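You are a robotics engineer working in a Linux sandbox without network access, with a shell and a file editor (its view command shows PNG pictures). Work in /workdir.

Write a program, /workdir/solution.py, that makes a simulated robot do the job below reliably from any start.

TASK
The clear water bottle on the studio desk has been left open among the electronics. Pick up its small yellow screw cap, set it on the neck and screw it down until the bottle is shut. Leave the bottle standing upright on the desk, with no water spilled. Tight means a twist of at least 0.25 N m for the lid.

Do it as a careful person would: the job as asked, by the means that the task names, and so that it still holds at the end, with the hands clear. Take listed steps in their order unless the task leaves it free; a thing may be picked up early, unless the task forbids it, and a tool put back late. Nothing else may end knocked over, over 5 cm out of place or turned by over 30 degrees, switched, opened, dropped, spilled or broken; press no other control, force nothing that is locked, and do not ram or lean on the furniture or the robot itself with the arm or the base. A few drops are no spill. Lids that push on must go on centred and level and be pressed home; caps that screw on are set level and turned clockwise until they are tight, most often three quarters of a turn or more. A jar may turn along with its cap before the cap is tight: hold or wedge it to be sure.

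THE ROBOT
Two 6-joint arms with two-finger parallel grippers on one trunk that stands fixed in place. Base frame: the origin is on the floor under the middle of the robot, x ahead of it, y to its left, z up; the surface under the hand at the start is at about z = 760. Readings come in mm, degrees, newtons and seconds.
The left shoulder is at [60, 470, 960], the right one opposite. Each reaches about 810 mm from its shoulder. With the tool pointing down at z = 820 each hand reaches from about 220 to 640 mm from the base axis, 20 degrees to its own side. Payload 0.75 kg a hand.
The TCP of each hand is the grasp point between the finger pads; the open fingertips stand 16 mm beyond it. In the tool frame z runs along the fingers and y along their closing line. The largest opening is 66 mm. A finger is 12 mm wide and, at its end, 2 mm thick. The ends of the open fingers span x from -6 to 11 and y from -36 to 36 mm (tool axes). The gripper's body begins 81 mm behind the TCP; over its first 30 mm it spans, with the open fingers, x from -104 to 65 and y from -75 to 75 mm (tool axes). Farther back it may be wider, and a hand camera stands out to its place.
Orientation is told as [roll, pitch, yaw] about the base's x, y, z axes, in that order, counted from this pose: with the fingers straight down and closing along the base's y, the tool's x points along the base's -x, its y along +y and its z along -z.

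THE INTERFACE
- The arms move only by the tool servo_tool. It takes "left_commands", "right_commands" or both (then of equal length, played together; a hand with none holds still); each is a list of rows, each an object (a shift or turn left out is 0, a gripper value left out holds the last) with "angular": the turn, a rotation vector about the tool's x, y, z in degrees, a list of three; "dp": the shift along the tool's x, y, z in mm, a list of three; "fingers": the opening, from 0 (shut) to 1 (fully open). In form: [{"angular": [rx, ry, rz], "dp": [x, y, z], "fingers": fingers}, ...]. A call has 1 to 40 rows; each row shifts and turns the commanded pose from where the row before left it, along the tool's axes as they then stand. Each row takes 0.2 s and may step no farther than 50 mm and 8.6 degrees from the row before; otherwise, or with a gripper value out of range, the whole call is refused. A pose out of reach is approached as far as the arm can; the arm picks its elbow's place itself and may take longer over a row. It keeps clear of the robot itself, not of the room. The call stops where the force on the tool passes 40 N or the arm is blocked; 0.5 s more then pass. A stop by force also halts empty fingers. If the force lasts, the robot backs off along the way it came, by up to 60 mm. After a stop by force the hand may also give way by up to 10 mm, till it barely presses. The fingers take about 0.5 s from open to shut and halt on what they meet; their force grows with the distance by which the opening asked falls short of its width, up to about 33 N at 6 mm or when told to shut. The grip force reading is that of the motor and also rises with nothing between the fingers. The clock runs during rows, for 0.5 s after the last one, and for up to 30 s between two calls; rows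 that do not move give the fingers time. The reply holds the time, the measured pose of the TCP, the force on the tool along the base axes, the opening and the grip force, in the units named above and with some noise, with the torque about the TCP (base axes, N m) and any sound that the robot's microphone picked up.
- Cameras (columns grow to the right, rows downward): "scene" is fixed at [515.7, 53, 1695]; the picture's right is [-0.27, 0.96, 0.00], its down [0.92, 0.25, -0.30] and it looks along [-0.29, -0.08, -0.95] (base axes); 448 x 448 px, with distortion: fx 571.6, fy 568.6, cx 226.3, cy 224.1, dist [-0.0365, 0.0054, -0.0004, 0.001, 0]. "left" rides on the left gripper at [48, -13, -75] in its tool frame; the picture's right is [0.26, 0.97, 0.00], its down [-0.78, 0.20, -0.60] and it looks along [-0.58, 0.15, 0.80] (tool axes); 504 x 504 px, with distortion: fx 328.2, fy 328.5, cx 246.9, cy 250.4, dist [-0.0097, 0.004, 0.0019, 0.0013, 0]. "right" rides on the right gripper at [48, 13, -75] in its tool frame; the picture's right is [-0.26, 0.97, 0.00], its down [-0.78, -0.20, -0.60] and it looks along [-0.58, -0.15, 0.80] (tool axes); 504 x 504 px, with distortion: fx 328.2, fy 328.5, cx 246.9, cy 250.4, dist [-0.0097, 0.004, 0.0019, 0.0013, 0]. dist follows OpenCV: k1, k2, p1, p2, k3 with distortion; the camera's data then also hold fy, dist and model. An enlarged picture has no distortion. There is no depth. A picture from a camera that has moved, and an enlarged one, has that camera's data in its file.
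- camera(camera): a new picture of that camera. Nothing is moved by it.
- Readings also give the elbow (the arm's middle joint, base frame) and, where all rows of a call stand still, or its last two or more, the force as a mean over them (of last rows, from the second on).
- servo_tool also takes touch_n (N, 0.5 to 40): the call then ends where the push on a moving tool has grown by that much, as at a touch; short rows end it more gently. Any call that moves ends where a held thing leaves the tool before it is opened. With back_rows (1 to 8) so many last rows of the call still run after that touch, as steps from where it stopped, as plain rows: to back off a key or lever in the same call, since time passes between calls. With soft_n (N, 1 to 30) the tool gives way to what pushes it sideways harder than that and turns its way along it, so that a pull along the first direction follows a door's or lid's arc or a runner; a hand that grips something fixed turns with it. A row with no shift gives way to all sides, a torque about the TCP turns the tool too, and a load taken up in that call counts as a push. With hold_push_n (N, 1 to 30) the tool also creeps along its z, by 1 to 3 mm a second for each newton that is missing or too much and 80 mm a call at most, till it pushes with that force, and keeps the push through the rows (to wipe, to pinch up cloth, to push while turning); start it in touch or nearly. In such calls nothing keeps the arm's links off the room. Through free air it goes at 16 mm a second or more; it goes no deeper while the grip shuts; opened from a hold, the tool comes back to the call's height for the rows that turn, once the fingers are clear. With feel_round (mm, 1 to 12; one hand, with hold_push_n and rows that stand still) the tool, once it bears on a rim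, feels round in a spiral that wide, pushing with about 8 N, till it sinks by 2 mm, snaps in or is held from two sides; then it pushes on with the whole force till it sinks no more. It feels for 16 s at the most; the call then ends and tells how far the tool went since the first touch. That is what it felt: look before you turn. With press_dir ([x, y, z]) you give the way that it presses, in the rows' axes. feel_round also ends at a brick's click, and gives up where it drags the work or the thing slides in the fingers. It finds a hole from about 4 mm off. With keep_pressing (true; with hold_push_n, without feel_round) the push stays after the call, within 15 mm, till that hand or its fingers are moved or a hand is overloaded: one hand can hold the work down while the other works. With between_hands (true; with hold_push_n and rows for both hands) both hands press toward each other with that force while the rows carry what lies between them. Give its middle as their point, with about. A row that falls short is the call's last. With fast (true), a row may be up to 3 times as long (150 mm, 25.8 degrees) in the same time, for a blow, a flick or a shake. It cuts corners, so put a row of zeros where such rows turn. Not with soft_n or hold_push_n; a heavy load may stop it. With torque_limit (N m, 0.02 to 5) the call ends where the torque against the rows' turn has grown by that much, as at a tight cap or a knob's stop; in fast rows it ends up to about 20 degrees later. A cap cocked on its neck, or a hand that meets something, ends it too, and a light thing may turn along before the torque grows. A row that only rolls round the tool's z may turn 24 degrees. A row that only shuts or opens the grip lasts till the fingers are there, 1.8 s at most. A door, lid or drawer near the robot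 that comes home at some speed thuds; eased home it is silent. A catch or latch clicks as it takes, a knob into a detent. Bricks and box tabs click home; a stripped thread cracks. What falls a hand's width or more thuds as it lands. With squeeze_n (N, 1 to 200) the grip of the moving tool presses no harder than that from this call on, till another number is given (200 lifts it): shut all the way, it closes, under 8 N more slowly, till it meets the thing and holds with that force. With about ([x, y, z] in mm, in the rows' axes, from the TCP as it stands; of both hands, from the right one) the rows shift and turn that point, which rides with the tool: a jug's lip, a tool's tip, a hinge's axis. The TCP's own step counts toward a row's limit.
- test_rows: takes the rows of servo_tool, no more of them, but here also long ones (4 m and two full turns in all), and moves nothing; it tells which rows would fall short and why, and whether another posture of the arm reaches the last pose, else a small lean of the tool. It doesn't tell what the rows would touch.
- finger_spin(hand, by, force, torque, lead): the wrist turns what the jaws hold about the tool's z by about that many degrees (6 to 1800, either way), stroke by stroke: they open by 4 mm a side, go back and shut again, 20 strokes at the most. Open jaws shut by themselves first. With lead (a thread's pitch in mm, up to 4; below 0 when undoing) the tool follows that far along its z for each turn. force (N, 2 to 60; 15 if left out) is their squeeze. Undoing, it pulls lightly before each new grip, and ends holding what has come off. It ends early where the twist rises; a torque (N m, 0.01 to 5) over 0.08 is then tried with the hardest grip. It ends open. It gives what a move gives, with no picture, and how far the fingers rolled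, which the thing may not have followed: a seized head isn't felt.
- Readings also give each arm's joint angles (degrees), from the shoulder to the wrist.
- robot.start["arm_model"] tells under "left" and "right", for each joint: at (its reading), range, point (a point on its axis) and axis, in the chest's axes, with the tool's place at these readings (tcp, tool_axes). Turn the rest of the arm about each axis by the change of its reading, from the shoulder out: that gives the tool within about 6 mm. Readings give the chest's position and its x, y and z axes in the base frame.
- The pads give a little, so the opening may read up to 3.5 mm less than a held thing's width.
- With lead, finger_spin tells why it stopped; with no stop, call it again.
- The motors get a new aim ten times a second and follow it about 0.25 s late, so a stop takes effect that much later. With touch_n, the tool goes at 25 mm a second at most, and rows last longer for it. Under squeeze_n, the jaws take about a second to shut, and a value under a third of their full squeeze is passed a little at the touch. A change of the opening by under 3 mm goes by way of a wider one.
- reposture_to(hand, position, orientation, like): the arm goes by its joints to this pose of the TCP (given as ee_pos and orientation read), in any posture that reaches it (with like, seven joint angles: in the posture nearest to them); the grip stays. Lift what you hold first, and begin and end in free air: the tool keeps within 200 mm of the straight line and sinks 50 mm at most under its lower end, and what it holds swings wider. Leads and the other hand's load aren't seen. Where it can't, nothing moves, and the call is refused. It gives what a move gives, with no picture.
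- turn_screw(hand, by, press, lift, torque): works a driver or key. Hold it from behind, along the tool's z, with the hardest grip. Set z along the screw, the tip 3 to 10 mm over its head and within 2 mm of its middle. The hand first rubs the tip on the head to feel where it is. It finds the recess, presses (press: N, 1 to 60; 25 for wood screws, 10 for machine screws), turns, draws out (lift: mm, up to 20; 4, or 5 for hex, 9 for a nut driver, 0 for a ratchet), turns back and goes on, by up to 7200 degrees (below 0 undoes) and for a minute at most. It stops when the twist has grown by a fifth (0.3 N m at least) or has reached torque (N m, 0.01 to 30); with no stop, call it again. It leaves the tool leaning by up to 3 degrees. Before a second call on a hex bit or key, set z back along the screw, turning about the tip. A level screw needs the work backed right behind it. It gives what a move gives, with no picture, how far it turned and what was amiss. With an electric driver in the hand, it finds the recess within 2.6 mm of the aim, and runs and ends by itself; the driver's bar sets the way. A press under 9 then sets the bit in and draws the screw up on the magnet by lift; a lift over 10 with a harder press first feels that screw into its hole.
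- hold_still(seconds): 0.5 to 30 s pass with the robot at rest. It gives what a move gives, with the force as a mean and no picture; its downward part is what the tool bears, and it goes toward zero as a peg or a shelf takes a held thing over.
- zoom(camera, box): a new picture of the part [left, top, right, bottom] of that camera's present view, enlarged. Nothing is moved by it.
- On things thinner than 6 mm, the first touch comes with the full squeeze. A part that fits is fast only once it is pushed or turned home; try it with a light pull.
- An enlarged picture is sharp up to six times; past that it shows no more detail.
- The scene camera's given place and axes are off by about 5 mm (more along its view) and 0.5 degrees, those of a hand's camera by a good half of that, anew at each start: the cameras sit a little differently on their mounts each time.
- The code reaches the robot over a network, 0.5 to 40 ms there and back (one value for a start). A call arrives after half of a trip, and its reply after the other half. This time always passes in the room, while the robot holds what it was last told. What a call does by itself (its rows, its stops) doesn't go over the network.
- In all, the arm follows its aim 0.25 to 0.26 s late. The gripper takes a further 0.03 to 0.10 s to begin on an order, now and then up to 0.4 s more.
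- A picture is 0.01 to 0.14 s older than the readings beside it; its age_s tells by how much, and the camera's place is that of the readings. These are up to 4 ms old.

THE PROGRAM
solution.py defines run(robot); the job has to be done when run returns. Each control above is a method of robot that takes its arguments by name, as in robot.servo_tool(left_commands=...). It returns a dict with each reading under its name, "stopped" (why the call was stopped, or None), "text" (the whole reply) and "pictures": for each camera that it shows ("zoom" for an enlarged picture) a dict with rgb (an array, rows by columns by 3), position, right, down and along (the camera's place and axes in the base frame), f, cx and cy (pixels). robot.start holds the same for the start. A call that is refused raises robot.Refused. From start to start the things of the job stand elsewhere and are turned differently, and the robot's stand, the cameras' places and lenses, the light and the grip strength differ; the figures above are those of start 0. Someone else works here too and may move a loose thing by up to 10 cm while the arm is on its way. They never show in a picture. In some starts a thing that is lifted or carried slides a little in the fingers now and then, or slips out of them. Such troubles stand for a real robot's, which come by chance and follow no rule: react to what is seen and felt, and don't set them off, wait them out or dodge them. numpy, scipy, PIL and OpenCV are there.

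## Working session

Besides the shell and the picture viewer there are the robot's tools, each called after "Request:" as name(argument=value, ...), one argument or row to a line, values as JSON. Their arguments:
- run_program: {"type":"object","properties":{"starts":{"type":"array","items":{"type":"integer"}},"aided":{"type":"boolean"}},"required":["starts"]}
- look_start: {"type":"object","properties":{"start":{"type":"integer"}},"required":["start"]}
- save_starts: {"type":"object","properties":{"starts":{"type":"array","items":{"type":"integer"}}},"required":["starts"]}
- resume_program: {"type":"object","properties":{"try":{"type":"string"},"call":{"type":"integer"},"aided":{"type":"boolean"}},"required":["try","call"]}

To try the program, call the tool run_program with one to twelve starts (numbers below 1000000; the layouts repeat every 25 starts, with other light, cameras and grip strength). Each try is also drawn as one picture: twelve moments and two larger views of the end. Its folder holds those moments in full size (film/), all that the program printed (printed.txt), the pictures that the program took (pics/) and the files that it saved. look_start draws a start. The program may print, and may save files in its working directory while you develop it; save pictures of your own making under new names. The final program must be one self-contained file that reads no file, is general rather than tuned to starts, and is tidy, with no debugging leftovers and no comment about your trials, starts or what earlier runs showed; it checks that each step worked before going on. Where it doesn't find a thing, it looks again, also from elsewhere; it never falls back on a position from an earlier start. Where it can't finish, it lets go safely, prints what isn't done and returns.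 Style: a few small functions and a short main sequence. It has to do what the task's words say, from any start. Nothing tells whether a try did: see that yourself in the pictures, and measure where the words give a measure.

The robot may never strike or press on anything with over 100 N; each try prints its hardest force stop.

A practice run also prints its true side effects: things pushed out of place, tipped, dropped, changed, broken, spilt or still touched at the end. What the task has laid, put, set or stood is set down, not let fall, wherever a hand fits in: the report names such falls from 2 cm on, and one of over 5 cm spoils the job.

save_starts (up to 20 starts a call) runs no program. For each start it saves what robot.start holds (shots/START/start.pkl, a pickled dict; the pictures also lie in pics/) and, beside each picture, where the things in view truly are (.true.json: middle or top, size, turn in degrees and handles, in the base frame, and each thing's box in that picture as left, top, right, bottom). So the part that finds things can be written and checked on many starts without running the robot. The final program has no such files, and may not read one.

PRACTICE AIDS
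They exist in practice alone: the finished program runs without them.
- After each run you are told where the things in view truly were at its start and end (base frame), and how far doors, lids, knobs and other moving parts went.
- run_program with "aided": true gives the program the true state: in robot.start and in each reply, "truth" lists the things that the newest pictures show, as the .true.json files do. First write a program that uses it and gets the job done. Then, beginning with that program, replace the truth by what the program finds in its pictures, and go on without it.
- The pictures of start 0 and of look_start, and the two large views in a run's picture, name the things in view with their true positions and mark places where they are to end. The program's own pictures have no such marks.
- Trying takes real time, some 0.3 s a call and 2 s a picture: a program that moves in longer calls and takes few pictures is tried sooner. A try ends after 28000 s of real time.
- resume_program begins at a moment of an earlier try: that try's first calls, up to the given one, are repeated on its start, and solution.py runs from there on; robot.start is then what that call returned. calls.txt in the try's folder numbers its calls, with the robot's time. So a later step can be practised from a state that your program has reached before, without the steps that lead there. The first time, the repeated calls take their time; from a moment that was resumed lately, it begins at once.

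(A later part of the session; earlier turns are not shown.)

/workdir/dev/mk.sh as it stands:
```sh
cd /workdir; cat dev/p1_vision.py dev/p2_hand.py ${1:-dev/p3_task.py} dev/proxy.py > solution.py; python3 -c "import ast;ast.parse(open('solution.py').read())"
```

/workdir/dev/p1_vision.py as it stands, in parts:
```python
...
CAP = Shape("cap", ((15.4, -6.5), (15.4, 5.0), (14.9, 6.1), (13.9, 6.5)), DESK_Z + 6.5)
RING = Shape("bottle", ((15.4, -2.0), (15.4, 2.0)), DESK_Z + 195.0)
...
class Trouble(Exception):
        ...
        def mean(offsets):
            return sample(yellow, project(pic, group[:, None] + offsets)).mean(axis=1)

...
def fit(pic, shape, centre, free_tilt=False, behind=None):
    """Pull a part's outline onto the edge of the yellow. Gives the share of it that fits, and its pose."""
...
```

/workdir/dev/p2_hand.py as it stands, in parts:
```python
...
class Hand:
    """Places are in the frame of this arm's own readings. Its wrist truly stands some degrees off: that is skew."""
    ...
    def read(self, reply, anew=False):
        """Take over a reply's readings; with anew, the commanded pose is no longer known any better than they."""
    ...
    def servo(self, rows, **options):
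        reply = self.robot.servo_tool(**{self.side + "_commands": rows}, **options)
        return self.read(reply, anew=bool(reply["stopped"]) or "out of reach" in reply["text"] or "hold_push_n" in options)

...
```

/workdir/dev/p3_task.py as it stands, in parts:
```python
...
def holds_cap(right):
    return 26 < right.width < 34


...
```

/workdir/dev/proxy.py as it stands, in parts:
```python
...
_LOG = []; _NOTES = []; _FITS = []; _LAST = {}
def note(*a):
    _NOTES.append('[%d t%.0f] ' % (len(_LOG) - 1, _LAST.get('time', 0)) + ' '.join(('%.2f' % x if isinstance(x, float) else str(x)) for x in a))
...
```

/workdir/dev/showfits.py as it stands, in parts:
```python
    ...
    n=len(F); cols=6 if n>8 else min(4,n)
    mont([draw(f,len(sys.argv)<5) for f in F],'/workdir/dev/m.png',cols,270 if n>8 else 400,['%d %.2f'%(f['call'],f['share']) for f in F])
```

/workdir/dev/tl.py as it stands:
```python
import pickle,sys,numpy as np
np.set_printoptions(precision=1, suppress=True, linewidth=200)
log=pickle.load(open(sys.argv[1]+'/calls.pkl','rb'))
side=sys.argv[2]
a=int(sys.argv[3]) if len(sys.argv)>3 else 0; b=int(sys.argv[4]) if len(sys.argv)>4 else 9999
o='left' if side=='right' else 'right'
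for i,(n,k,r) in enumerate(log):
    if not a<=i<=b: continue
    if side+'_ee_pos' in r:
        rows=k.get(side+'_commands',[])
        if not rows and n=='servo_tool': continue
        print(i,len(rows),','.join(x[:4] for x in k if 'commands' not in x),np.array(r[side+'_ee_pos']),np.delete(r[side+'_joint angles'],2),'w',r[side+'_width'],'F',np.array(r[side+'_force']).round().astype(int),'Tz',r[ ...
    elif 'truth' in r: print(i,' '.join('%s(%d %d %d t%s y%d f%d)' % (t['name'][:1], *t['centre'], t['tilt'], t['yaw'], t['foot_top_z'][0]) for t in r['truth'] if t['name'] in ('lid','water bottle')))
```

```bash
cd /workdir; awk '/grip left \(0,\)/{n=NR} {a[NR]=$0} END{for(i=n-3;i<=NR;i++) print a[i]}' runs/018_start27/notes.txt | cut -c1-230 | head -32; python3 dev/tl.py runs/018_start27 right 88 100 | cut -c1-200
```

```text
[72 t67]   grip left (66,) {} 66.10 force 0.00
[73 t67]   ring_at_hand l b [ 413.5 -110.7  952.3] tool [ 9.4  0.6 10.3] c 0.65 sh [96, 96, 96] | w(418 -108 866 t0 y5 f760) l(404 -320 791 t3 y-93 f784)
[75 t69]   settle left True 2 err [ 0.6 -0.5  0.1] [-6.2 -1.  -4.4] at [ 413.  -110.7  926.7] q [  52.3   44.1   82.4  -41.6  -34.9 -153.9]
[76 t71]   grip left (0,) {} 34.80 force 32.30
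[79 t74]   held_cap r c [ 409.2 -219.4 1015.9] tool [ 1.4  0.1 15.4] c 0.78 sh [83, 83, 83] | w(417 -109 867 t0 y4 f760) l(402 -217 1017 t1 y-88 f1011)
[80 t74]   set_cap r b [ 417.7 -110.   953.5] tool [-108.1   -7.7   77.8] c 0.74 sh [94, 94, 96] | w(417 -109 867 t0 y4 f760) l(403 -216 1018 t1 y-88 f1011)
[83 t78]   settle right True 2 err [ 0.8  0.  -1.2] [ 0.  -0.3  0.1] at [ 417.7 -104.2 1008.3] q [ 47.7  36.   46.6  -5.2 100.5 -43.1]
[84 t78]   held_cap r c [ 417.5 -105.6  993. ] tool [ 1.4  0.1 15.3] c 0.77 sh [83, 83, 83] | w(417 -109 867 t0 y4 f760) l(410 -106 995 t2 y-87 f988)
[85 t78]   lower_cap r b [ 426.7 -108.9  955.1] tool [ 4.7 -9.3 53.2] c 0.56 sh [96, 96, 98] | w(417 -109 867 t0 y4 f760) l(410 -106 995 t2 y-87 f988)
[97 t93] touch [-0.9 -0.7 16.8] [ 426.  -108.1  987.2]
[99 t102] seated [10.3 -0.9 18.3] pulled [-1.1  0.4 34.1] 30.60
[100 t106]   settle right True 0 err [ 1.1  1.9 -0.5] [ 1.  -0.9  0.5] at [ 419.6 -103.9 1009. ] q [ 47.7  37.8  43.3  -5.7 103.  -42.9]
[101 t106]   held_cap r c [ 419.2 -105.9  993.7] tool [ 1.7  0.2 15.3] c 0.77 sh [82, 82, 82] | w(418 -110 867 t0 y4 f760) l(412 -106 996 t5 y-88 f988)
[102 t106]   lower_cap r b [ 428.5 -108.9  954.4] tool [ 3.9 -9.7 54.5] c 0.43 sh [92, 92, 92] | w(418 -110 867 t0 y4 f760) l(412 -106 995 t5 y-88 f987)
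[107 t112] touch [ 0.4 -0.8 22.4] [ 429.  -108.   992.2]
[108 t129]    TEXT servo_tool ['the right tool went since the first touch: [-0.1, 5.9, -0.8]']
[110 t140] seated [16.3  2.4 18.4] pulled [ 2.6 -3.  38.4] 30.60
[112 t144]   settle right True 1 err [-0.1  0.3  0.3] [ 0.1 -0.1 -0. ] at [ 418.  -105.1 1009.8] q [ 47.6  35.8  46.6  -5.4 100.5 -43.3]
[113 t144]   held_cap r c [ 417.8 -107.   994.5] tool [ 1.9  0.2 15.3] c 0.78 sh [79, 79, 79] | w(418 -110 867 t0 y3 f760) l(411 -107 997 t5 y-88 f989)
[114 t144]   lower_cap r b [ 429.  -109.8  954.4] tool [  4.6 -11.1  55.4] c 0.50 sh [94, 94, 94] | w(418 -110 867 t0 y3 f760) l(410 -107 997 t5 y-88 f989)
[126 t159] touch [-1.  -0.5 23. ] [ 428.3 -108.4  992.7]
[127 t176]    TEXT servo_tool ['the right tool went since the first touch: [-0.2, 0.4, -0.6]']
[129 t186] seated [12.9  0.7 16.1] pulled [-0.4  0.2  0.3] 30.60
[130 t187]   grip right (50,) {} 50.20 force 0.10
[130 t187]   settle right True 0 err [-0.5 -0.1  0.2] [-0.1 -0.1 -0. ] at [ 431.7 -109.5  985.4] q [ 46.1  39.   45.6  -5.3 100.   75.6]
[133 t192]   settle right True 2 err [-0.3  0.   0.5] [ 2.4 -2.3  0. ] at [ 430.9 -109.6  983.6] q [  45.6   39.    46.    -3.8   99.9 -165.2]
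[134 t192]   grip_cap r c [ 424.4 -112.3  968.8] tool [-6.3 -0.7 15.1] c 0.83 sh [85, 85, 85] | w(417 -111 867 t1 y3 f760) l(419 -111 972 t1 y150 f965)
[138 t195]   settle right True 4 err [-0.  -0.1  0.5] [ 3.7 -3.6  0.7] at [ 424.6 -112.9  982.8] q [  45.8   38.9   46.3   -3.8  101.5 -164.2]
[139 t195]   grip_cap r c [ 423.8 -112.4  969.1] tool [ 0.6 -0.7 13.7] c 0.84 sh [88, 88, 87] | w(417 -111 867 t1 y3 f760) l(418 -111 972 t1 y150 f965)
[140 t197]   grip right (0,) {} 30.60 force 32.40
[141 t201] turn 40.50 0.14 30.60 [ 424.2 -111.   982.2] 0.03
[142 t203] turn 80.10 0.14 30.70 [ 424.6 -110.2  982.4] -0.08
88 3 hold,pres [ 428.5 -107.5  992.7] [ 46.6  36.9  47.9  -5.5  98.  -44.1] w 30.6 F [2 1 3] Tz 0.04 ow 34.8 
89 3 hold,pres [ 427.7 -108.2  992.1] [ 46.6  36.2  49.3  -5.4  97.  -43.4] w 30.6 F [11 11 12] Tz 0.01 ow 34.8 
90 3 hold,pres [ 427.6 -108.2  992.2] [ 46.6  36.1  49.3  -5.4  97.  -43.5] w 30.6 F [11  9 10] Tz 0.01 ow 34.8 
91 3 hold,pres [ 424.3 -107.7  992.5] [ 47.   36.2  49.2  -5.5  97.6 -44. ] w 30.6 F [-8 -8 -2] Tz 0.01 ow 34.8 
92 3 hold,pres [ 426.2 -106.   991.1] [ 47.   36.1  49.6  -5.6  96.7 -44. ] w 30.6 F [10 12 16] Tz -0.01 ow 34.8 
93 3 hold,pres [ 425.5 -107.6  990.9] [ 46.9  36.2  49.5  -5.6  97.1 -43.9] w 30.6 F [-8 -7 -1] Tz 0.07 ow 34.8 
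94 3 hold,pres [ 427.1 -107.3  987.1] [ 46.7  36.4  49.8  -5.3  96.5 -43.8] w 30.6 F [ 5  6 12] Tz 0.0 ow 34.7 
95 3 hold,pres [ 427.2 -107.3  987.1] [ 46.7  36.4  49.8  -5.3  96.5 -43.6] w 30.6 F [-3 -2  4] Tz 0.06 ow 34.7 
96 3 hold,pres [ 427.  -107.5  986.8] [ 46.7  35.7  51.1  -5.3  95.3 -43.6] w 30.6 F [10 11 14] Tz -0.01 ow 34.7 
97 3 hold,pres [ 426.  -108.1  987.2] [ 46.8  36.4  49.9  -5.4  96.8 -43.6] w 30.6 F [-14 -15  -3] Tz 0.02 ow 34.7 
98 25 hold,torq,abou [ 429.1 -111.6  987.1] [46.4 36.1 50.5 -5.8 96.4 75.6] w 30.6 F [-5 -5  3] Tz 0.09 ow 34.6 
99 15 hold,pres [ 428.1 -111.2 1021.2] [ 46.5  37.8  40.8  -5.8 104.6  75.3] w 30.6 F [-18 -19  -8] Tz -0.03 ow 34.6 
100 16  [ 419.6 -103.9 1009. ] [ 47.7  37.8  43.3  -5.7 103.  -42.9] w 30.6 F [15 16  7] Tz -0.04 ow 34.6 
```

```bash
cd /workdir; cat > dev/lev.py <<'E'
import pickle,sys,glob,numpy as np
sys.path.insert(0,'/workdir/dev')
from p1_vision import *
np.set_printoptions(precision=1, suppress=True, linewidth=200, sign=' ')
rows=[]
for d in sorted(sum([glob.glob(f'/workdir/runs/{r}_start*') for r in sys.argv[1:]],[])):
    log=pickle.load(open(d+'/calls.pkl','rb')); F=pickle.load(open(d+'/fits.pkl','rb'))
    side=None
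    for i,f in enumerate(F):
        if f['by']=='set_cap':
            g=fit(f['pic'],RING,f['centre'],True,f['k'].get('behind')); side=np.degrees(g.axis[:2]); sh=g.share
        if f['by']=='lower_cap':
            T={t['name']:t for t in log[f['call']][2]['truth']}
            if 'lid' not in T or 'water bottle' not in T: continue
            cap=f['k']['behind']; v=f['centre']-cap
            e=v[:2]-(np.array(T['water bottle']['centre'])-T['lid']['centre'])[:2]
            g=fit(f['pic'],RING,f['centre'],True,cap)
            c=fit(F[i-1]['pic'],CAP,F[i-1]['centre'],True)
            print(d[-11:],'err',e,'dz %.0f'%v[2],'side',side,'%.2f'%sh,'here',np.degrees(g.axis[:2]),'cap',np.degrees(c.axis[:2]),'lidtilt',T['lid']['tilt'],'b',T['water bottle']['tilt'])
            rows.append(np.r_[e,side,np.degrees(g.axis[:2]),np.degrees(c.axis[:2])])
r=np.array(rows); np.set_printoptions(precision=2); print(r.mean(0),r.std(0)); print(np.corrcoef(r.T)[:2]); print(T['lid'])
E
python3 dev/lev.py 016 017 018
```

```text
016_start12 err [ 2.2 -0.5] dz -41 side [ 1.1 -3.7] 0.99 here [-1.1 -2.1] cap [ 2.2  0.1] lidtilt 1 b 1
016_start15 err [ 0.5  0.4] dz -44 side [ 0.8 -1.7] 0.96 here [ 4.   0.7] cap [-7.9  0.6] lidtilt 1 b 0
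016_start17 err [ 0.8 -0.3] dz -45 side [ 2.1 -3.1] 0.97 here [ 0.4 -0.6] cap [-7.2  0.9] lidtilt 0 b 1
/016_start5 err [ 0.7  0.9] dz -38 side [ 2.8 -4.6] 0.97 here [ 6.9  4.1] cap [ 1.3  0.4] lidtilt 1 b 0
017_start16 err [ 0.9 -0.5] dz -38 side [ 2.3 -1.2] 0.94 here [ 4.7  3.8] cap [-6.9  1.4] lidtilt 1 b 0
017_start18 err [ 0.9 -0.4] dz -43 side [ 2.1 -4.7] 0.99 here [ 5.  -1.8] cap [-0.5 -1.2] lidtilt 1 b 0
017_start19 err [ 1.8  0.1] dz -42 side [ 0.9 -3.8] 0.95 here [ 9.7  2.8] cap [-4.1  1.8] lidtilt 2 b 0
017_start20 err [ 1.1  1. ] dz -42 side [-0.7 -3.1] 0.89 here [-1.4 -4.2] cap [ 0.4 -0.7] lidtilt 0 b 0
017_start21 err [ 1.2  0.1] dz -45 side [ 1.4 -1.8] 0.91 here [ 6.7  2.1] cap [-7.6  1.6] lidtilt 0 b 0
017_start23 err [ 0.8 -0. ] dz -46 side [ 1.1 -4.3] 0.91 here [ 3.5 -1. ] cap [-7.1  1.1] lidtilt 0 b 0
017_start24 err [-1.4 -0. ] dz -43 side [ 1.5 -3.8] 0.94 here [ 3.2  2.4] cap [ 0.8 -0.9] lidtilt 1 b 0
017_start27 err [ 2.1  1.1] dz -42 side [ 2.1 -2.4] 1.00 here [ 8.  -1.7] cap [-7.5  5.1] lidtilt 3 b 0
017_start32 err [ 1.   0.7] dz -41 side [ 0.5 -2.7] 0.99 here [ 9.1  5.6] cap [-7.1  2. ] lidtilt 1 b 0
017_start34 err [ 1.3  0.1] dz -43 side [ 1.5 -2.5] 0.96 here [ 1.6  2.3] cap [ 0.3 -1.2] lidtilt 2 b 0
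017_start47 err [ 2.5  0. ] dz -43 side [ 1.8 -4.1] 0.97 here [ 10.4   3.1] cap [-7.8 -0.2] lidtilt 1 b 1
018_start25 err [ 0.9  1. ] dz -47 side [ 1.9 -2.5] 0.92 here [ 5.5 -0.4] cap [-7.   1.8] lidtilt 0 b 0
018_start26 err [-1.2  1.8] dz -41 side [ 0.7 -4. ] 0.96 here [ 0.2 -2.4] cap [-6.5  1.1] lidtilt 0 b 0
018_start27 err [ 2.2 -0.3] dz -38 side [ 1.5 -2.2] 1.00 here [ 7.4 -2.8] cap [-7.1  3.6] lidtilt 2 b 0
018_start27 err [ 3.3  1. ] dz -39 side [ 1.5 -2.2] 1.00 here [ 7.1  2.7] cap [-6.7  6.3] lidtilt 5 b 0
018_start27 err [ 3.2  0.2] dz -40 side [ 1.5 -2.2] 1.00 here [ 6.3 -3.3] cap [-5.7  6.1] lidtilt 5 b 0
018_start28 err [ 1.3  0.1] dz -47 side [ 1.1 -2.5] 1.00 here [ 2.3  1.9] cap [-8.3  0.4] lidtilt 1 b 0
018_start29 err [ 0.7 -0.1] dz -41 side [ 1.8 -2.9] 1.00 here [-0.2  0.1] cap [-7.8  0. ] lidtilt 1 b 0
018_start30 err [ 0.5  0.5] dz -41 side [ 1.9 -3.3] 0.96 here [ 0.1  2.2] cap [ 1.3  0.4] lidtilt 1 b 0
018_start31 err [-0.1  0.2] dz -39 side [ 1.7 -2.8] 0.99 here [ 7.   0.7] cap [ 1.4 -0.2] lidtilt 1 b 0
018_start33 err [ 0.   0.2] dz -42 side [ 1.7 -3.6] 0.99 here [-2.1 -5.5] cap [-6.4  1.1] lidtilt 1 b 0
018_start35 err [ 1.9 -0.2] dz -41 side [ 1.9 -3.8] 0.92 here [ 6.4  0.7] cap [-8.   1.3] lidtilt 1 b 1
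018_start36 err [ 2.3  0.5] dz -44 side [ 2.  -3.2] 0.99 here [ 6.7  2.6] cap [-6.3  0.8] lidtilt 2 b 0
018_start37 err [ 0.9  0.2] dz -44 side [ 1.7 -3. ] 1.00 here [ 2.5  2.5] cap [ 0.9 -1.4] lidtilt 1 b 0
018_start47 err [ 1.5 -0.6] dz -36 side [ 1.3 -5.2] 0.90 here [ 8.5  3.2] cap [-2.4 -0.7] lidtilt 1 b 0
[ 1.16  0.25  1.49 -3.14  4.43  0.61 -4.39  1.09] [ 1.07  0.56  0.65  0.95  3.53  2.69  3.75  1.95]
[[ 1.   -0.16  0.08  0.21  0.46  0.04 -0.27  0.55]
 [-0.16  1.   -0.25  0.1  -0.02 -0.09 -0.07  0.31]]
{'name': 'lid', 'centre': [425.0, -102.0, 994.0], 'size': [32.0, 32.0, 13.0], 'yaw': -97.0, 'tilt': 1, 'foot_top_z': [987.0, 1001.0]}
```

```bash
cd /workdir; cat > dev/lev2.py <<'E'
import pickle,sys,glob,numpy as np
sys.path.insert(0,'/workdir/dev')
np.set_printoptions(precision=1, suppress=True, linewidth=200, sign=' ')
rows=[]
for d in sorted(sum([glob.glob(f'/workdir/runs/{r}_start*') for r in sys.argv[1:]],[])):
    log=pickle.load(open(d+'/calls.pkl','rb')); F=pickle.load(open(d+'/fits.pkl','rb'))
    tr=lambda f:{t['name']:np.array(t['centre']) for t in log[f['call']][2]['truth']}
    notes=open(d+'/notes.txt').read().split('\n')
    for i,f in enumerate(F):
        if f['by']=='lower_cap':
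            nxt=[g for g in F[i:] if g['by']=='grip_cap']
            if not nxt: continue
            T,U=tr(f),tr(nxt[0]); v=f['centre']-f['k']['behind']
            e=v[:2]-(U['lid']-T['lid'])[:2]
            t=[l for l in notes if '] touch' in l and int(l[1:].split()[0])>f['call']][0]
            print(d[-11:],'err',e,'bottle moved',(U['water bottle']-T['water bottle'])[:2],'lid-bottle',(U['lid']-U['water bottle'])[:2], 'calls',int(t[1:].split()[0])-f['call'], t.split('touch')[1].split(']')[0])
            rows.append(np.r_[e,(U['water bottle']-T['water bottle'])[:2],(U['lid']-U['water bottle'])[:2]])
r=np.array(rows); np.set_printoptions(precision=2); print(r.mean(0),r.std(0))
E
python3 dev/lev2.py 016 017 018
```

```text
016_start12 err [ 2.2  0.5] bottle moved [ 0. -3.] lid-bottle [ 0.  2.] calls 11  [ 0.5  0.1 16.1
016_start15 err [ 2.5  1.4] bottle moved [-3. -2.] lid-bottle [ 1.  1.] calls 9  [ 0.2 -0.1 14.5
016_start17 err [ 0.8  1.7] bottle moved [-1. -4.] lid-bottle [ 1.  2.] calls 9  [ 0.8 -0.5 14.7
/016_start5 err [ 1.7  0.9] bottle moved [-1. -1.] lid-bottle [ 0.  1.] calls 7  [-0.2 -0.2 17.1
017_start16 err [ 0.9  1.5] bottle moved [-1. -2.] lid-bottle [ 1.  0.] calls 8  [ 0.7 -0.3 14.5
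017_start18 err [ 0.9  0.6] bottle moved [-1. -2.] lid-bottle [ 1.  1.] calls 8  [ 0.4  0.4 14.8
017_start19 err [ 2.8  2.1] bottle moved [-3. -3.] lid-bottle [ 2.  1.] calls 6  [-0.4 -0.6 20.6
017_start20 err [ 1.1  1. ] bottle moved [-1. -2.] lid-bottle [ 1.  2.] calls 9  [ 0.4  0.1 16.6
017_start21 err [ 1.2  1.1] bottle moved [-2. -2.] lid-bottle [ 2.  1.] calls 6  [-0.2 -0.4 15.2
017_start23 err [ 0.8  1. ] bottle moved [-2. -3.] lid-bottle [ 2.  2.] calls 9  [-0.1 -0.4 14.6
017_start24 err [ 1.6  2. ] bottle moved [-4. -3.] lid-bottle [ 1.  1.] calls 4  [-0.5 -0.2 20.8
017_start27 err [ 1.1  0.1] bottle moved [ 0.  0.] lid-bottle [ 1.  1.] calls 10  [ 0.4  0.1 15.8
017_start32 err [ 3.   1.7] bottle moved [-2. -1.] lid-bottle [ 0.  0.] calls 11  [-0.1  0.6 15.7
017_start34 err [ 3.3  0.1] bottle moved [-2.  0.] lid-bottle [ 0.  0.] calls 10  [-0.1  0.4 16.7
017_start47 err [ 0.5  1. ] bottle moved [ 0. -2.] lid-bottle [ 2.  1.] calls 8  [-0.2  0.2 13.8
018_start25 err [ 2.9  3. ] bottle moved [-3.  0.] lid-bottle [ 1. -2.] calls 6  [-0.5  0.3 13.6
018_start26 err [ 1.8  2.8] bottle moved [-3. -2.] lid-bottle [ 0.  1.] calls 4  [-0.2 -0.2 23.3
018_start27 err [ 0.2  1.7] bottle moved [ 0. -2.] lid-bottle [ 2.  0.] calls 12  [-0.9 -0.7 16.8
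018_start27 err [ 2.3  2. ] bottle moved [-1. -1.] lid-bottle [ 2.  0.] calls 5  [ 0.4 -0.8 22.4
018_start27 err [ 2.2  1.2] bottle moved [-1. -1.] lid-bottle [ 2.  0.] calls 12  [-1.  -0.5 23. 
018_start28 err [ 2.3  2.1] bottle moved [-2. -2.] lid-bottle [ 1.  0.] calls 5  [ 0.5 -0.4 20.7
018_start29 err [ 1.7  0.9] bottle moved [-1. -2.] lid-bottle [ 0.  1.] calls 7  [-0.7 -0.4 12.5
018_start30 err [ 1.5  1.5] bottle moved [-2. -2.] lid-bottle [ 1.  1.] calls 5  [ 0.  -0.1 21.7
018_start31 err [ 1.9  1.2] bottle moved [-2. -1.] lid-bottle [ 0.  0.] calls 8  [ 0.5  0.4 16.3
018_start33 err [ 1.   1.2] bottle moved [-1. -3.] lid-bottle [ 0.  2.] calls 10  [ 0.2 -0.5 15.5
018_start35 err [ 0.9 -1.2] bottle moved [ 0. -1.] lid-bottle [ 1.  2.] calls 6  [-0.7 -0.1 23.5
018_start36 err [ 0.3  0.5] bottle moved [ 0. -1.] lid-bottle [ 2.  1.] calls 9  [ 0.5  0.5 17.3
018_start37 err [ 1.9  0.2] bottle moved [-3. -2.] lid-bottle [ 2.  2.] calls 10  [-0.2  0.2 16.2
018_start47 err [ 1.5  1.4] bottle moved [-1. -2.] lid-bottle [ 1.  0.] calls 8  [ 0.6 -0.1 14.8
[ 1.61  1.21 -1.48 -1.79  1.03  0.83] [ 0.81  0.85  1.1   0.96  0.76  0.91]
```

```bash
cd /workdir; cat > dev/inject.py <<'E'


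# ---- development only: forced troubles, chosen by the layout ----
_PLAN = __PLAN__
_DONE = []
def _scenario():
    x = [t for t in _LOG[0][2]['truth'] if t['name'] == 'water bottle'][0]['centre']
    return _PLAN.get((int(x[0]), int(x[1])))
def _drop(hand):
    _DONE.append(1)
    hand.servo([{"fingers": 0.55}, {}]); hand.servo([{"fingers": 0.0}, {}, {}, {}])
    note('INJECT drop', hand.position, hand.width)
_move = Hand.move
_COUNT = {}
def _m(self, *a, **k):
    _move(self, *a, **k)
    by = _sys._getframe(1).f_code.co_name
    if self.side == 'right' and holds_cap(self):
        _COUNT[by] = _COUNT.get(by, 0) + 1
        if not _DONE and _scenario() == ('drop', by, _COUNT[by]): _drop(self)
Hand.move = _m
_find = find
def find(right, shape):
    c = _find(right, shape); s = _scenario()
    if not _DONE and s and s[0] == 'shift' and s[1] == shape.name:
        _DONE.append(1); note('INJECT shift', s); return c + np.r_[s[2], 0]
    return c
E
python3 - <<'E'
import pickle,glob
L={}
for d in glob.glob('/workdir/runs/01[5-8]_start*'):
    n=int(d.split('start')[-1])%25
    if n in L: continue
    T={t['name']:t['centre'] for t in pickle.load(open(d+'/calls.pkl','rb'))[0][2]['truth']}
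    L[n]=(tuple(int(v) for v in T['water bottle'][:2]),tuple(int(v) for v in T['lid'][:2]))
print(sorted(L.items()))
pickle.dump(L,open('/workdir/dev/layouts.pkl','wb'))
E
cat > dev/mkinj.py <<'E'
import pickle,sys
L=pickle.load(open('/workdir/dev/layouts.pkl','rb'))
plan={L[n%25][0]:s for n,s in eval(sys.argv[1]).items()}
s=''.join(open('/workdir/dev/'+f).read() for f in ('p1_vision.py','p2_hand.py','p3_task.py','proxy.py','inject.py'))
open('/workdir/solution.py','w').write(s.replace('__PLAN__',repr(plan)))
E
python3 dev/mkinj.py "{53:('drop','bring_together',1), 56:('drop','set_cap',1), 58:('drop','set_cap',2), 62:('drop','lower_cap',1), 64:('drop','lower_cap',1), 65:('shift','bottle',(20,-95)), 67:('shift','bottle',(-60,75)), 69:('shift','cap',(-50,60))}"; tail -30 solution.py | grep PLAN
```

```text
[(0, ((461, 39), (340, -20))), (1, ((354, 50), (340, -20))), (2, ((365, 62), (440, -120))), (3, ((438, 72), (490, -170))), (4, ((440, 47), (390, -70))), (5, ((415, -27), (340, -70))), (6, ((427, 29), (340, -120))), (7, ((448, 29), (490, -170))), (8, ((367, 44), (440, -120))), (9, ((481, 73), (340, -120))), (10, ((402, 42), (490, -70))), (11, ((415, 24), (340, -20))), (12, ((399, 15), (340, -120))), (13, ((505, 96), (340, -20))), (14, ((356, 49), (440, -120))), (15, ((369, 10), (390, -120))), (16, ((405, 44), (490, -70))), (17, ((350, 82), (440, -120))), (18, ((338, 84), (340, -120))), (19, ((442, 83), (490, -170))), (20, ((408, 58), (340, -70))), (21, ((343, 68), (440, -20))), (22, ((488, 26), (340, -20))), (23, ((383, 53), (440, -20))), (24, ((397, 19), (440, -220)))]
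_PLAN = {(438, 72): ('drop', 'bring_together', 1), (427, 29): ('drop', 'set_cap', 1), (367, 44): ('drop', 'set_cap', 2), (399, 15): ('drop', 'lower_cap', 1), (356, 49): ('drop', 'lower_cap', 1), (369, 10): ('shift', 'bottle', (20, -95)), (350, 82): ('shift', 'bottle', (-60, 75)), (442, 83): ('shift', 'cap', (-50, 60))}
    return _PLAN.get((int(x[0]), int(x[1])))
```

Request:
run_program(
  starts=[53,56,58,62,64,65,67,69],
  aided=true,
)

```text
start 53: the program ran to its end; ended at 220 s after 225 calls; force stops 0; side effects: none; picture: runs/019_start53/film.png
truly, at the start (base frame, mm): water bottle middle [438.0, 72.0, 866.0], turned -157.0 degrees; lid middle [490.0, -170.0, 766.0], turned -90.0 degrees
truly, at the end (base frame, mm): water bottle middle [428.0, -139.0, 866.0], turned -162.0 degrees; lid middle [428.0, -139.0, 970.0], turned 5.0 degrees; keypad zero key middle [738.0, -242.0, 767.0], slid to -0.0 (shut 0.0, open 1.0); right arrow key middle [737.0, -210.0, 767.0], slid to -0.0 (shut 0.0, open 1.0); down arrow key middle [737.0, -192.0, 767.0], slid to -0.0 (shut 0.0, open 1.0); left arrow key middle [737.0, -174.0, 767.0], slid to -0.0 (shut 0.0, open 1.0); second control key middle [736.0, -146.0, 767.0], slid to -0.0 (shut 0.0, open 1.0); menu key middle [736.0, -121.0, 767.0], slid to -0.0 (shut 0.0, open 1.0); up arrow key middle [755.0, -192.0, 767.0], slid to -0.0 (shut 0.0, open 1.0); second alt key middle [736.0, -99.0, 767.0], slid to -0.0 (shut 0.0, open 1.0); second shift key middle [754.0, -135.0, 767.0], slid to -0.0 (shut 0.0, open 1.0); space bar middle [735.0, -24.0, 767.0], slid to -0.0 (shut 0.0, open 1.0); slash key middle [754.0, -101.0, 767.0], slid to -0.0 (shut 0.0, open 1.0); alt key middle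 [733.0, 51.0, 767.0], slid to -0.0 (shut 0.0, open 1.0); enter key middle [773.0, -139.0, 768.0], slid to -0.0 (shut 0.0, open 1.0); fn key middle [733.0, 74.0, 767.0], slid to -0.0 (shut 0.0, open 1.0)
truly, parts that move: down arrow key slides from 0 (shut) to 1 (open) mm: -0 at the start, -0 to -0 on the way, -0 at the end; left arrow key slides from 0 (shut) to 1 (open) mm: -0 at the start, -0 to -0 on the way, -0 at the end; right arrow key slides from 0 (shut) to 1 (open) mm: -0 at the start, -0 to -0 on the way, -0 at the end; second control key slides from 0 (shut) to 1 (open) mm: -0 at the start, -0 to -0 on the way, -0 at the end; keypad zero key slides from 0 (shut) to 1 (open) mm: -0 at the start, -0 to -0 on the way, -0 at the end; menu key slides from 0 (shut) to 1 (open) mm: -0 at the start, -0 to -0 on the way, -0 at the end; main click button slides from 0 (shut) to 1 (open) mm: -0 at the start, -0 to -0 on the way, -0 at the end; keypad enter key slides from 0 (shut) to 1 (open) mm: -0 at the start, -0 to -0 on the way, -0 at the end
Starting over: the cap is not in the hand.
The bottle is shut and stands upright; the last twist read 0.48 N m.

start 56: the program ran to its end; ended at 200 s after 203 calls; force stops 0; side effects: none; picture: runs/019_start56/film.png
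truly, at the start (base frame, mm): water bottle middle [427.0, 29.0, 866.0], turned -151.0 degrees; lid middle [340.0, -120.0, 766.0], turned -90.0 degrees; right arrow key middle [587.0, -160.0, 767.0], slid to -0.0 (shut 0.0, open 1.0); down arrow key middle [587.0, -142.0, 767.0], slid to -0.0 (shut 0.0, open 1.0); left arrow key middle [587.0, -124.0, 767.0], slid to -0.0 (shut 0.0, open 1.0); keypad zero key middle [588.0, -192.0, 767.0], slid to -0.0 (shut 0.0, open 1.0); second control key middle [586.0, -96.0, 767.0], slid to -0.0 (shut 0.0, open 1.0); keypad full-stop key middle [588.0, -219.0, 767.0], slid to -0.0 (shut 0.0, open 1.0); keypad enter key middle [588.0, -237.0, 767.0], slid to -0.0 (shut 0.0, open 1.0); menu key middle [586.0, -71.0, 767.0], slid to -0.0 (shut 0.0, open 1.0); up arrow key middle [605.0, -142.0, 767.0], slid to -0.0 (shut 0.0, open 1.0); keypad one key middle [606.0, -183.0, 767.0], slid to -0.0 (shut 0.0, open 1.0); second alt key middle [586.0, -49.0, 767.0], slid to -0.0 (shut 0.0, open 1.0); keypad two key middle [606.0, -201.0, 767.0], slid to -0.0 (shut 0.0, open 1.0); keypad three key middle [606.0, -219.0, 767.0], slid to -0.0 (shut 0.0, open 1.0); second shift key middle [604.0, -85.0, 767.0], slid to -0.0 (shut 0.0, open 1.0)
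truly, at the end (base frame, mm): water bottle middle [405.0, -113.0, 866.0], turned -151.0 degrees; lid middle [405.0, -113.0, 970.0], turned 9.0 degrees; keypad full-stop key middle [588.0, -219.0, 767.0], slid to -0.0 (shut 0.0, open 1.0); keypad zero key middle [588.0, -192.0, 767.0], slid to -0.0 (shut 0.0, open 1.0); keypad enter key middle [588.0, -237.0, 767.0], slid to -0.0 (shut 0.0, open 1.0); right arrow key middle [587.0, -160.0, 767.0], slid to -0.0 (shut 0.0, open 1.0); down arrow key middle [587.0, -142.0, 767.0], slid to -0.0 (shut 0.0, open 1.0); keypad two key middle [606.0, -201.0, 767.0], slid to -0.0 (shut 0.0, open 1.0); keypad three key middle [606.0, -219.0, 767.0], slid to -0.0 (shut 0.0, open 1.0); keypad one key middle [606.0, -183.0, 767.0], slid to -0.0 (shut 0.0, open 1.0); left arrow key middle [587.0, -124.0, 767.0], slid to -0.0 (shut 0.0, open 1.0); keypad tab key middle [606.0, -237.0, 767.0], slid to -0.0 (shut 0.0, open 1.0); up arrow key middle [605.0, -142.0, 767.0], slid to -0.0 (shut 0.0, open 1.0); second control key middle [586.0, -96.0, 767.0], slid to -0.0 (shut 0.0, open 1.0); keypad five key middle [624.0, -201.0, 768.0], slid to -0.0 (shut 0.0, open 1.0); keypad six key middle [624.0, -219.0, 768.0], slid to -0.0 (shut 0.0, open 1.0)
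truly, parts that move: right arrow key slides from 0 (shut) to 1 (open) mm: -0 at the start, -0 to -0 on the way, -0 at the end; down arrow key slides from 0 (shut) to 1 (open) mm: -0 at the start, -0 to -0 on the way, -0 at the end; left arrow key slides from 0 (shut) to 1 (open) mm: -0 at the start, -0 to -0 on the way, -0 at the end; keypad zero key slides from 0 (shut) to 1 (open) mm: -0 at the start, -0 to -0 on the way, -0 at the end; second control key slides from 0 (shut) to 1 (open) mm: -0 at the start, -0 to -0 on the way, -0 at the end; keypad full-stop key slides from 0 (shut) to 1 (open) mm: -0 at the start, -0 to -0 on the way, -0 at the end; keypad enter key slides from 0 (shut) to 1 (open) mm: -0 at the start, -0 to -0 on the way, -0 at the end; menu key slides from 0 (shut) to 1 (open) mm: -0 at the start, -0 to -0 on the way, -0 at the end
Starting over: the cap is not in the hand.
The bottle is shut and stands upright; the last twist read 0.49 N m.

start 58: the program ran to its end; ended at 286 s after 282 calls; force stops 0; side effects: none; picture: runs/019_start58/film.png
truly, at the start (base frame, mm): water bottle middle [367.0, 44.0, 866.0], turned -7.0 degrees; lid middle [440.0, -120.0, 766.0], turned -90.0 degrees
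truly, at the end (base frame, mm): water bottle middle [412.0, -118.0, 866.0], turned -32.0 degrees; lid middle [412.0, -118.0, 970.0], turned -25.0 degrees; keypad full-stop key middle [688.0, -219.0, 767.0], slid to -0.0 (shut 0.0, open 1.0); keypad zero key middle [688.0, -192.0, 767.0], slid to -0.0 (shut 0.0, open 1.0); keypad enter key middle [688.0, -237.0, 767.0], slid to -0.0 (shut 0.0, open 1.0); right arrow key middle [687.0, -160.0, 767.0], slid to -0.0 (shut 0.0, open 1.0); down arrow key middle [687.0, -142.0, 767.0], slid to -0.0 (shut 0.0, open 1.0); space bar middle [685.0, 26.0, 767.0], slid to -0.0 (shut 0.0, open 1.0); left arrow key middle [687.0, -124.0, 767.0], slid to -0.0 (shut 0.0, open 1.0); second alt key middle [686.0, -49.0, 767.0], slid to -0.0 (shut 0.0, open 1.0); keypad three key middle [706.0, -219.0, 767.0], slid to -0.0 (shut 0.0, open 1.0); keypad two key middle [706.0, -201.0, 767.0], slid to -0.0 (shut 0.0, open 1.0); keypad one key middle [706.0, -183.0, 767.0], slid to -0.0 (shut 0.0, open 1.0); menu key middle [686.0, -71.0, 767.0], slid to -0.0 (shut 0.0, open 1.0); second control key middle [686.0, -96.0, 767.0], slid to -0.0 (shut 0.0, open 1.0); alt key middle [683.0, 101.0, 767.0], slid to -0.0 (shut 0.0, open 1.0)
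truly, parts that move: keypad zero key slides from 0 (shut) to 1 (open) mm: -0 at the start, -0 to -0 on the way, -0 at the end; right arrow key slides from 0 (shut) to 1 (open) mm: -0 at the start, -0 to -0 on the way, -0 at the end; keypad full-stop key slides from 0 (shut) to 1 (open) mm: -0 at the start, -0 to -0 on the way, -0 at the end; down arrow key slides from 0 (shut) to 1 (open) mm: -0 at the start, -0 to -0 on the way, -0 at the end; keypad enter key slides from 0 (shut) to 1 (open) mm: -0 at the start, -0 to -0 on the way, -0 at the end; left arrow key slides from 0 (shut) to 1 (open) mm: -0 at the start, -0 to -0 on the way, -0 at the end; second control key slides from 0 (shut) to 1 (open) mm: -0 at the start, -0 to -0 on the way, -0 at the end; keypad one key slides from 0 (shut) to 1 (open) mm: -0 at the start, -0 to -0 on the way, -0 at the end
Starting over: the cap is not in the hand.
The bottle is shut and stands upright; the last twist read 0.52 N m.

start 62: the program ran to its end; ended at 1407 s after 1131 calls; force stops 1, the hardest at 42 N; side effects: water/cap was dropped, not set down; picture: runs/019_start62/film.png
truly, at the start (base frame, mm): water bottle middle [399.0, 15.0, 866.0], turned -160.0 degrees; lid middle [340.0, -120.0, 766.0], turned -90.0 degrees; alt key middle [583.0, 101.0, 767.0], slid to -0.0 (shut 0.0, open 1.0); fn key middle [583.0, 124.0, 767.0], slid to -0.0 (shut 0.0, open 1.0); space bar middle [585.0, 26.0, 767.0], slid to -0.0 (shut 0.0, open 1.0); control key middle [583.0, 149.0, 767.0], slid to -0.0 (shut 0.0, open 1.0); letter c key middle [602.0, 77.0, 767.0], slid to -0.0 (shut 0.0, open 1.0); letter x key middle [602.0, 95.0, 767.0], slid to -0.0 (shut 0.0, open 1.0); letter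 v key middle [602.0, 58.0, 767.0], slid to -0.0 (shut 0.0, open 1.0); letter z key middle [602.0, 113.0, 767.0], slid to -0.0 (shut 0.0, open 1.0); letter b key middle [603.0, 40.0, 767.0], slid to -0.0 (shut 0.0, open 1.0); letter n key middle [603.0, 22.0, 767.0], slid to -0.0 (shut 0.0, open 1.0)
truly, at the end (base frame, mm): water bottle middle [414.0, -110.0, 866.0], turned -158.0 degrees; menu click button middle [560.0, -529.0, 776.0], slid to -0.0 (shut 0.0, open 1.0); main click button middle [556.0, -467.0, 776.0], slid to -0.0 (shut 0.0, open 1.0); trackball ball middle [603.0, -495.0, 795.0], turned -90.0 degrees; lid middle [368.0, -379.0, 766.0], turned 172.0 degrees; space bar middle [585.0, 26.0, 767.0], slid to -0.0 (shut 0.0, open 1.0); trackball middle [598.0, -498.0, 776.0], turned -88.0 degrees; alt key middle [583.0, 101.0, 767.0], slid to -0.0 (shut 0.0, open 1.0); letter n key middle [603.0, 22.0, 767.0], slid to -0.0 (shut 0.0, open 1.0); letter b key middle [603.0, 40.0, 767.0], slid to -0.0 (shut 0.0, open 1.0); letter m key middle [603.0, 4.0, 767.0], slid to -0.0 (shut 0.0, open 1.0); letter v key middle [602.0, 58.0, 767.0], slid to -0.0 (shut 0.0, open 1.0); letter c key middle [602.0, 77.0, 767.0], slid to -0.0 (shut 0.0, open 1.0); fn key middle [583.0, 124.0, 767.0], slid to -0.0 (shut 0.0, open 1.0); letter x key middle [602.0, 95.0, 767.0], slid to -0.0 (shut 0.0, open 1.0); letter h key middle [621.0, 31.0, 768.0], slid to -0.0 (shut 0.0, open 1.0)
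truly, parts that move: alt key slides from 0 (shut) to 1 (open) mm: -0 at the start, -0 to -0 on the way, -0 at the end; fn key slides from 0 (shut) to 1 (open) mm: -0 at the start, -0 to -0 on the way, -0 at the end; space bar slides from 0 (shut) to 1 (open) mm: -0 at the start, -0 to -0 on the way, -0 at the end; control key slides from 0 (shut) to 1 (open) mm: -0 at the start, -0 to -0 on the way, -0 at the end; letter c key slides from 0 (shut) to 1 (open) mm: -0 at the start, -0 to -0 on the way, -0 at the end; letter x key slides from 0 (shut) to 1 (open) mm: -0 at the start, -0 to -0 on the way, -0 at the end; letter v key slides from 0 (shut) to 1 (open) mm: -0 at the start, -0 to -0 on the way, -0 at the end; letter z key slides from 0 (shut) to 1 (open) mm: -0 at the start, -0 to -0 on the way, -0 at the end
Starting over: the cap is not in the hand.
Starting over: the right hand was held up: stopped in row 4 (right hand): the held thing left the tool; the commanded pose is now the measured one.
Starting over: the cap doesn't take the thread.
Starting over: the cap doesn't take the thread.
Starting over: the cap doesn't take the thread.
Starting over: the cap doesn't take the thread.
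Not done: the cap is not on the bottle.

start 64: the program ran to its end; ended at 674 s after 827 calls; force stops 0; side effects: none; picture: runs/019_start64/film.png
truly, at the start (base frame, mm): water bottle middle [356.0, 49.0, 866.0], turned -120.0 degrees; lid middle [440.0, -120.0, 766.0], turned -90.0 degrees
truly, at the end (base frame, mm): water bottle middle [402.0, -115.0, 866.0], turned -123.0 degrees; main click button middle [656.0, -467.0, 776.0], slid to -0.0 (shut 0.0, open 1.0); keypad enter key middle [688.0, -238.0, 767.0], slid to -0.0 (shut 0.0, open 1.0); trackball ball middle [703.0, -495.0, 795.0], turned -90.0 degrees; keypad full-stop key middle [688.0, -219.0, 767.0], slid to -0.0 (shut 0.0, open 1.0); menu click button middle [660.0, -529.0, 776.0], slid to -0.0 (shut 0.0, open 1.0); keypad tab key middle [706.0, -237.0, 767.0], slid to -0.0 (shut 0.0, open 1.0); trackpad click plate middle [736.0, -335.0, 768.0], slid to -0.0 (shut 0.0, open 1.0); keypad zero key middle [688.0, -192.0, 767.0], slid to -0.0 (shut 0.0, open 1.0); keypad three key middle [706.0, -219.0, 767.0], slid to -0.0 (shut 0.0, open 1.0); keypad equals key middle [725.0, -237.0, 768.0], slid to -0.0 (shut 0.0, open 1.0); lid middle [657.0, -21.0, 766.0], turned 109.0 degrees; keypad two key middle [706.0, -201.0, 767.0], slid to -0.0 (shut 0.0, open 1.0); trackpad middle [738.0, -335.0, 765.0], turned -90.0 degrees; keypad six key middle [724.0, -219.0, 768.0], slid to -0.0 (shut 0.0, open 1.0); trackball middle [698.0, -498.0, 776.0], turned -88.0 degrees
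truly, parts that move: keypad zero key slides from 0 (shut) to 1 (open) mm: -0 at the start, -0 to -0 on the way, -0 at the end; right arrow key slides from 0 (shut) to 1 (open) mm: -0 at the start, -0 to -0 on the way, -0 at the end; keypad full-stop key slides from 0 (shut) to 1 (open) mm: -0 at the start, -0 to -0 on the way, -0 at the end; down arrow key slides from 0 (shut) to 1 (open) mm: -0 at the start, -0 to -0 on the way, -0 at the end; keypad enter key slides from 0 (shut) to 1 (open) mm: -0 at the start, -0 to -0 on the way, -0 at the end; left arrow key slides from 0 (shut) to 1 (open) mm: -0 at the start, -0 to -0 on the way, -0 at the end; second control key slides from 0 (shut) to 1 (open) mm: -0 at the start, -0 to -0 on the way, -0 at the end; keypad one key slides from 0 (shut) to 1 (open) mm: -0 at the start, -0 to -0 on the way, -0 at the end
Starting over: the cap is not in the hand.
Starting over: the cap is not in the hand.
Starting over: the cap is not to be seen.
Starting over: the cap is not in the hand.
Starting over: the cap is not in the hand.
Starting over: the cap is not in the hand.
Not done: the cap is not on the bottle.

start 65: the program ran to its end; ended at 216 s after 200 calls; force stops 0; side effects: none; picture: runs/019_start65/film.png
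truly, at the start (base frame, mm): water bottle middle [369.0, 10.0, 866.0], turned 172.0 degrees; lid middle [390.0, -120.0, 766.0], turned -90.0 degrees
truly, at the end (base frame, mm): water bottle middle [384.0, -103.0, 866.0], turned 175.0 degrees; lid middle [384.0, -103.0, 970.0], turned 7.0 degrees; keypad zero key middle [638.0, -192.0, 767.0], slid to -0.0 (shut 0.0, open 1.0); right arrow key middle [637.0, -160.0, 767.0], slid to -0.0 (shut 0.0, open 1.0); keypad full-stop key middle [638.0, -219.0, 767.0], slid to -0.0 (shut 0.0, open 1.0); down arrow key middle [637.0, -142.0, 767.0], slid to -0.0 (shut 0.0, open 1.0); keypad enter key middle [638.0, -237.0, 767.0], slid to -0.0 (shut 0.0, open 1.0); left arrow key middle [637.0, -124.0, 767.0], slid to -0.0 (shut 0.0, open 1.0); second control key middle [636.0, -96.0, 767.0], slid to -0.0 (shut 0.0, open 1.0); keypad one key middle [656.0, -183.0, 767.0], slid to -0.0 (shut 0.0, open 1.0); keypad two key middle [656.0, -201.0, 767.0], slid to -0.0 (shut 0.0, open 1.0); keypad three key middle [656.0, -219.0, 767.0], slid to -0.0 (shut 0.0, open 1.0); up arrow key middle [655.0, -142.0, 767.0], slid to -0.0 (shut 0.0, open 1.0); menu key middle [636.0, -71.0, 767.0], slid to -0.0 (shut 0.0, open 1.0); keypad four key middle [674.0, -182.0, 768.0], slid to -0.0 (shut 0.0, open 1.0); keypad five key middle [674.0, -201.0, 768.0], slid to -0.0 (shut 0.0, open 1.0)
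truly, parts that move: right arrow key slides from 0 (shut) to 1 (open) mm: -0 at the start, -0 to -0 on the way, -0 at the end; down arrow key slides from 0 (shut) to 1 (open) mm: -0 at the start, -0 to -0 on the way, -0 at the end; keypad zero key slides from 0 (shut) to 1 (open) mm: -0 at the start, -0 to -0 on the way, -0 at the end; left arrow key slides from 0 (shut) to 1 (open) mm: -0 at the start, -0 to -0 on the way, -0 at the end; keypad full-stop key slides from 0 (shut) to 1 (open) mm: -0 at the start, -0 to -0 on the way, -0 at the end; second control key slides from 0 (shut) to 1 (open) mm: -0 at the start, -0 to -0 on the way, -0 at the end; keypad enter key slides from 0 (shut) to 1 (open) mm: -0 at the start, -0 to -0 on the way, -0 at the end; menu key slides from 0 (shut) to 1 (open) mm: -0 at the start, -0 to -0 on the way, -0 at the end
Starting over: the left hand lost sight of the bottle.
The bottle is shut and stands upright; the last twist read 0.59 N m.

start 67: the program ran to its end; ended at 357 s after 451 calls; force stops 5, the hardest at 40 N; side effects: water was pushed out of place; picture: runs/019_start67/film.png
truly, at the start (base frame, mm): water bottle middle [350.0, 82.0, 866.0], turned -34.0 degrees; lid middle [440.0, -120.0, 766.0], turned -90.0 degrees
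truly, at the end (base frame, mm): water bottle middle [481.0, -190.0, 866.0], turned -28.0 degrees; second alt key middle [686.0, -49.0, 767.0], slid to -0.0 (shut 0.0, open 1.0); menu key middle [686.0, -72.0, 767.0], slid to -0.0 (shut 0.0, open 1.0); second control key middle [686.0, -97.0, 767.0], slid to -0.0 (shut 0.0, open 1.0); menu click button middle [660.0, -529.0, 776.0], slid to -0.0 (shut 0.0, open 1.0); left arrow key middle [687.0, -124.0, 767.0], slid to -0.0 (shut 0.0, open 1.0); cassette middle [390.0, -780.0, 766.0], turned -83.0 degrees; down arrow key middle [687.0, -142.0, 767.0], slid to -0.0 (shut 0.0, open 1.0); space bar middle [685.0, 26.0, 767.0], slid to -0.0 (shut 0.0, open 1.0); slash key middle [704.0, -51.0, 767.0], slid to -0.0 (shut 0.0, open 1.0); main click button middle [656.0, -467.0, 776.0], slid to -0.0 (shut 0.0, open 1.0); full-stop key middle [704.0, -33.0, 767.0], slid to -0.0 (shut 0.0, open 1.0); second shift key middle [704.0, -85.0, 767.0], slid to -0.0 (shut 0.0, open 1.0); comma key middle [703.0, -14.0, 767.0], slid to -0.0 (shut 0.0, open 1.0); right arrow key middle [687.0, -160.0, 767.0], slid to -0.0 (shut 0.0, open 1.0); letter m key middle [703.0, 4.0, 767.0], slid to -0.0 (shut 0.0, open 1.0)
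truly, parts that move: keypad zero key slides from 0 (shut) to 1 (open) mm: -0 at the start, -0 to -0 on the way, -0 at the end; keypad full-stop key slides from 0 (shut) to 1 (open) mm: -0 at the start, -0 to -0 on the way, -0 at the end; right arrow key slides from 0 (shut) to 1 (open) mm: -0 at the start, -0 to -0 on the way, -0 at the end; keypad enter key slides from 0 (shut) to 1 (open) mm: -0 at the start, -0 to -0 on the way, -0 at the end; down arrow key slides from 0 (shut) to 1 (open) mm: -0 at the start, -0 to -0 on the way, -0 at the end; left arrow key slides from 0 (shut) to 1 (open) mm: -0 at the start, -0 to -0 on the way, -0 at the end; second control key slides from 0 (shut) to 1 (open) mm: -0 at the start, -0 to -0 on the way, -0 at the end; keypad one key slides from 0 (shut) to 1 (open) mm: -0 at the start, -0 to -0 on the way, -0 at the end
Starting over: the right hand lost sight of the bottle.
Starting over: the left hand was held up: stopped in row 6 (left hand): the force on the tool passed its limit at 40 N (the readings are from after the stop); the commanded pose is now the measured one.
Starting over: the left hand was held up: stopped in row 6 (left hand): the force on the tool passed its limit at 40 N (the readings are from after the stop); the commanded pose is now the measured one.
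Starting over: the left hand was held up: stopped in row 6 (left hand): the force on the tool passed its limit at 40 N (the readings are from after the stop); the commanded pose is now the measured one.
Starting over: the left hand was held up: stopped in row 6 (left hand): the force on the tool passed its limit at 40 N (the readings are from after the stop); the commanded pose is now the measured one.
Starting over: the left hand was held up: stopped in row 6 (left hand): the force on the tool passed its limit at 40 N (the readings are from after the stop); the commanded pose is now the measured one.
Not done: the cap is not on the bottle.

start 69: the program ran to its end; ended at 184 s after 154 calls; force stops 0; side effects: none; picture: runs/019_start69/film.png
truly, at the start (base frame, mm): water bottle middle [442.0, 83.0, 866.0], turned 86.0 degrees; lid middle [490.0, -170.0, 766.0], turned -90.0 degrees
truly, at the end (base frame, mm): water bottle middle [442.0, -142.0, 866.0], turned 82.0 degrees; lid middle [442.0, -142.0, 970.0], turned -56.0 degrees; keypad zero key middle [738.0, -242.0, 767.0], slid to -0.0 (shut 0.0, open 1.0); right arrow key middle [737.0, -210.0, 767.0], slid to -0.0 (shut 0.0, open 1.0); down arrow key middle [737.0, -192.0, 767.0], slid to -0.0 (shut 0.0, open 1.0); left arrow key middle [737.0, -174.0, 767.0], slid to -0.0 (shut 0.0, open 1.0); space bar middle [735.0, -24.0, 767.0], slid to -0.0 (shut 0.0, open 1.0); second control key middle [736.0, -147.0, 767.0], slid to -0.0 (shut 0.0, open 1.0); alt key middle [733.0, 51.0, 767.0], slid to -0.0 (shut 0.0, open 1.0); up arrow key middle [755.0, -192.0, 767.0], slid to -0.0 (shut 0.0, open 1.0); menu key middle [736.0, -122.0, 767.0], slid to -0.0 (shut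 0.0, open 1.0); fn key middle [733.0, 74.0, 767.0], slid to -0.0 (shut 0.0, open 1.0); second alt key middle [736.0, -99.0, 767.0], slid to -0.0 (shut 0.0, open 1.0); letter b key middle [753.0, -10.0, 767.0], slid to -0.0 (shut 0.0, open 1.0); letter v key middle [752.0, 8.0, 767.0], slid to -0.0 (shut 0.0, open 1.0); letter n key middle [753.0, -28.0, 767.0], slid to -0.0 (shut 0.0, open 1.0)
truly, parts that move: left arrow key slides from 0 (shut) to 1 (open) mm: -0 at the start, -0 to -0 on the way, -0 at the end; down arrow key slides from 0 (shut) to 1 (open) mm: -0 at the start, -0 to -0 on the way, -0 at the end; right arrow key slides from 0 (shut) to 1 (open) mm: -0 at the start, -0 to -0 on the way, -0 at the end; second control key slides from 0 (shut) to 1 (open) mm: -0 at the start, -0 to -0 on the way, -0 at the end; main click button slides from 0 (shut) to 1 (open) mm: -0 at the start, -0 to -0 on the way, -0 at the end; keypad enter key slides from 0 (shut) to 1 (open) mm: -0 at the start, -0 to -0 on the way, -0 at the end; keypad full-stop key slides from 0 (shut) to 1 (open) mm: -0 at the start, -0 to -0 on the way, -0 at the end; keypad zero key slides from 0 (shut) to 1 (open) mm: -0 at the start, -0 to -0 on the way, -0 at the end
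Starting over: the right hand lost sight of the cap.
The bottle is shut and stands upright; the last twist read 0.46 N m.
```

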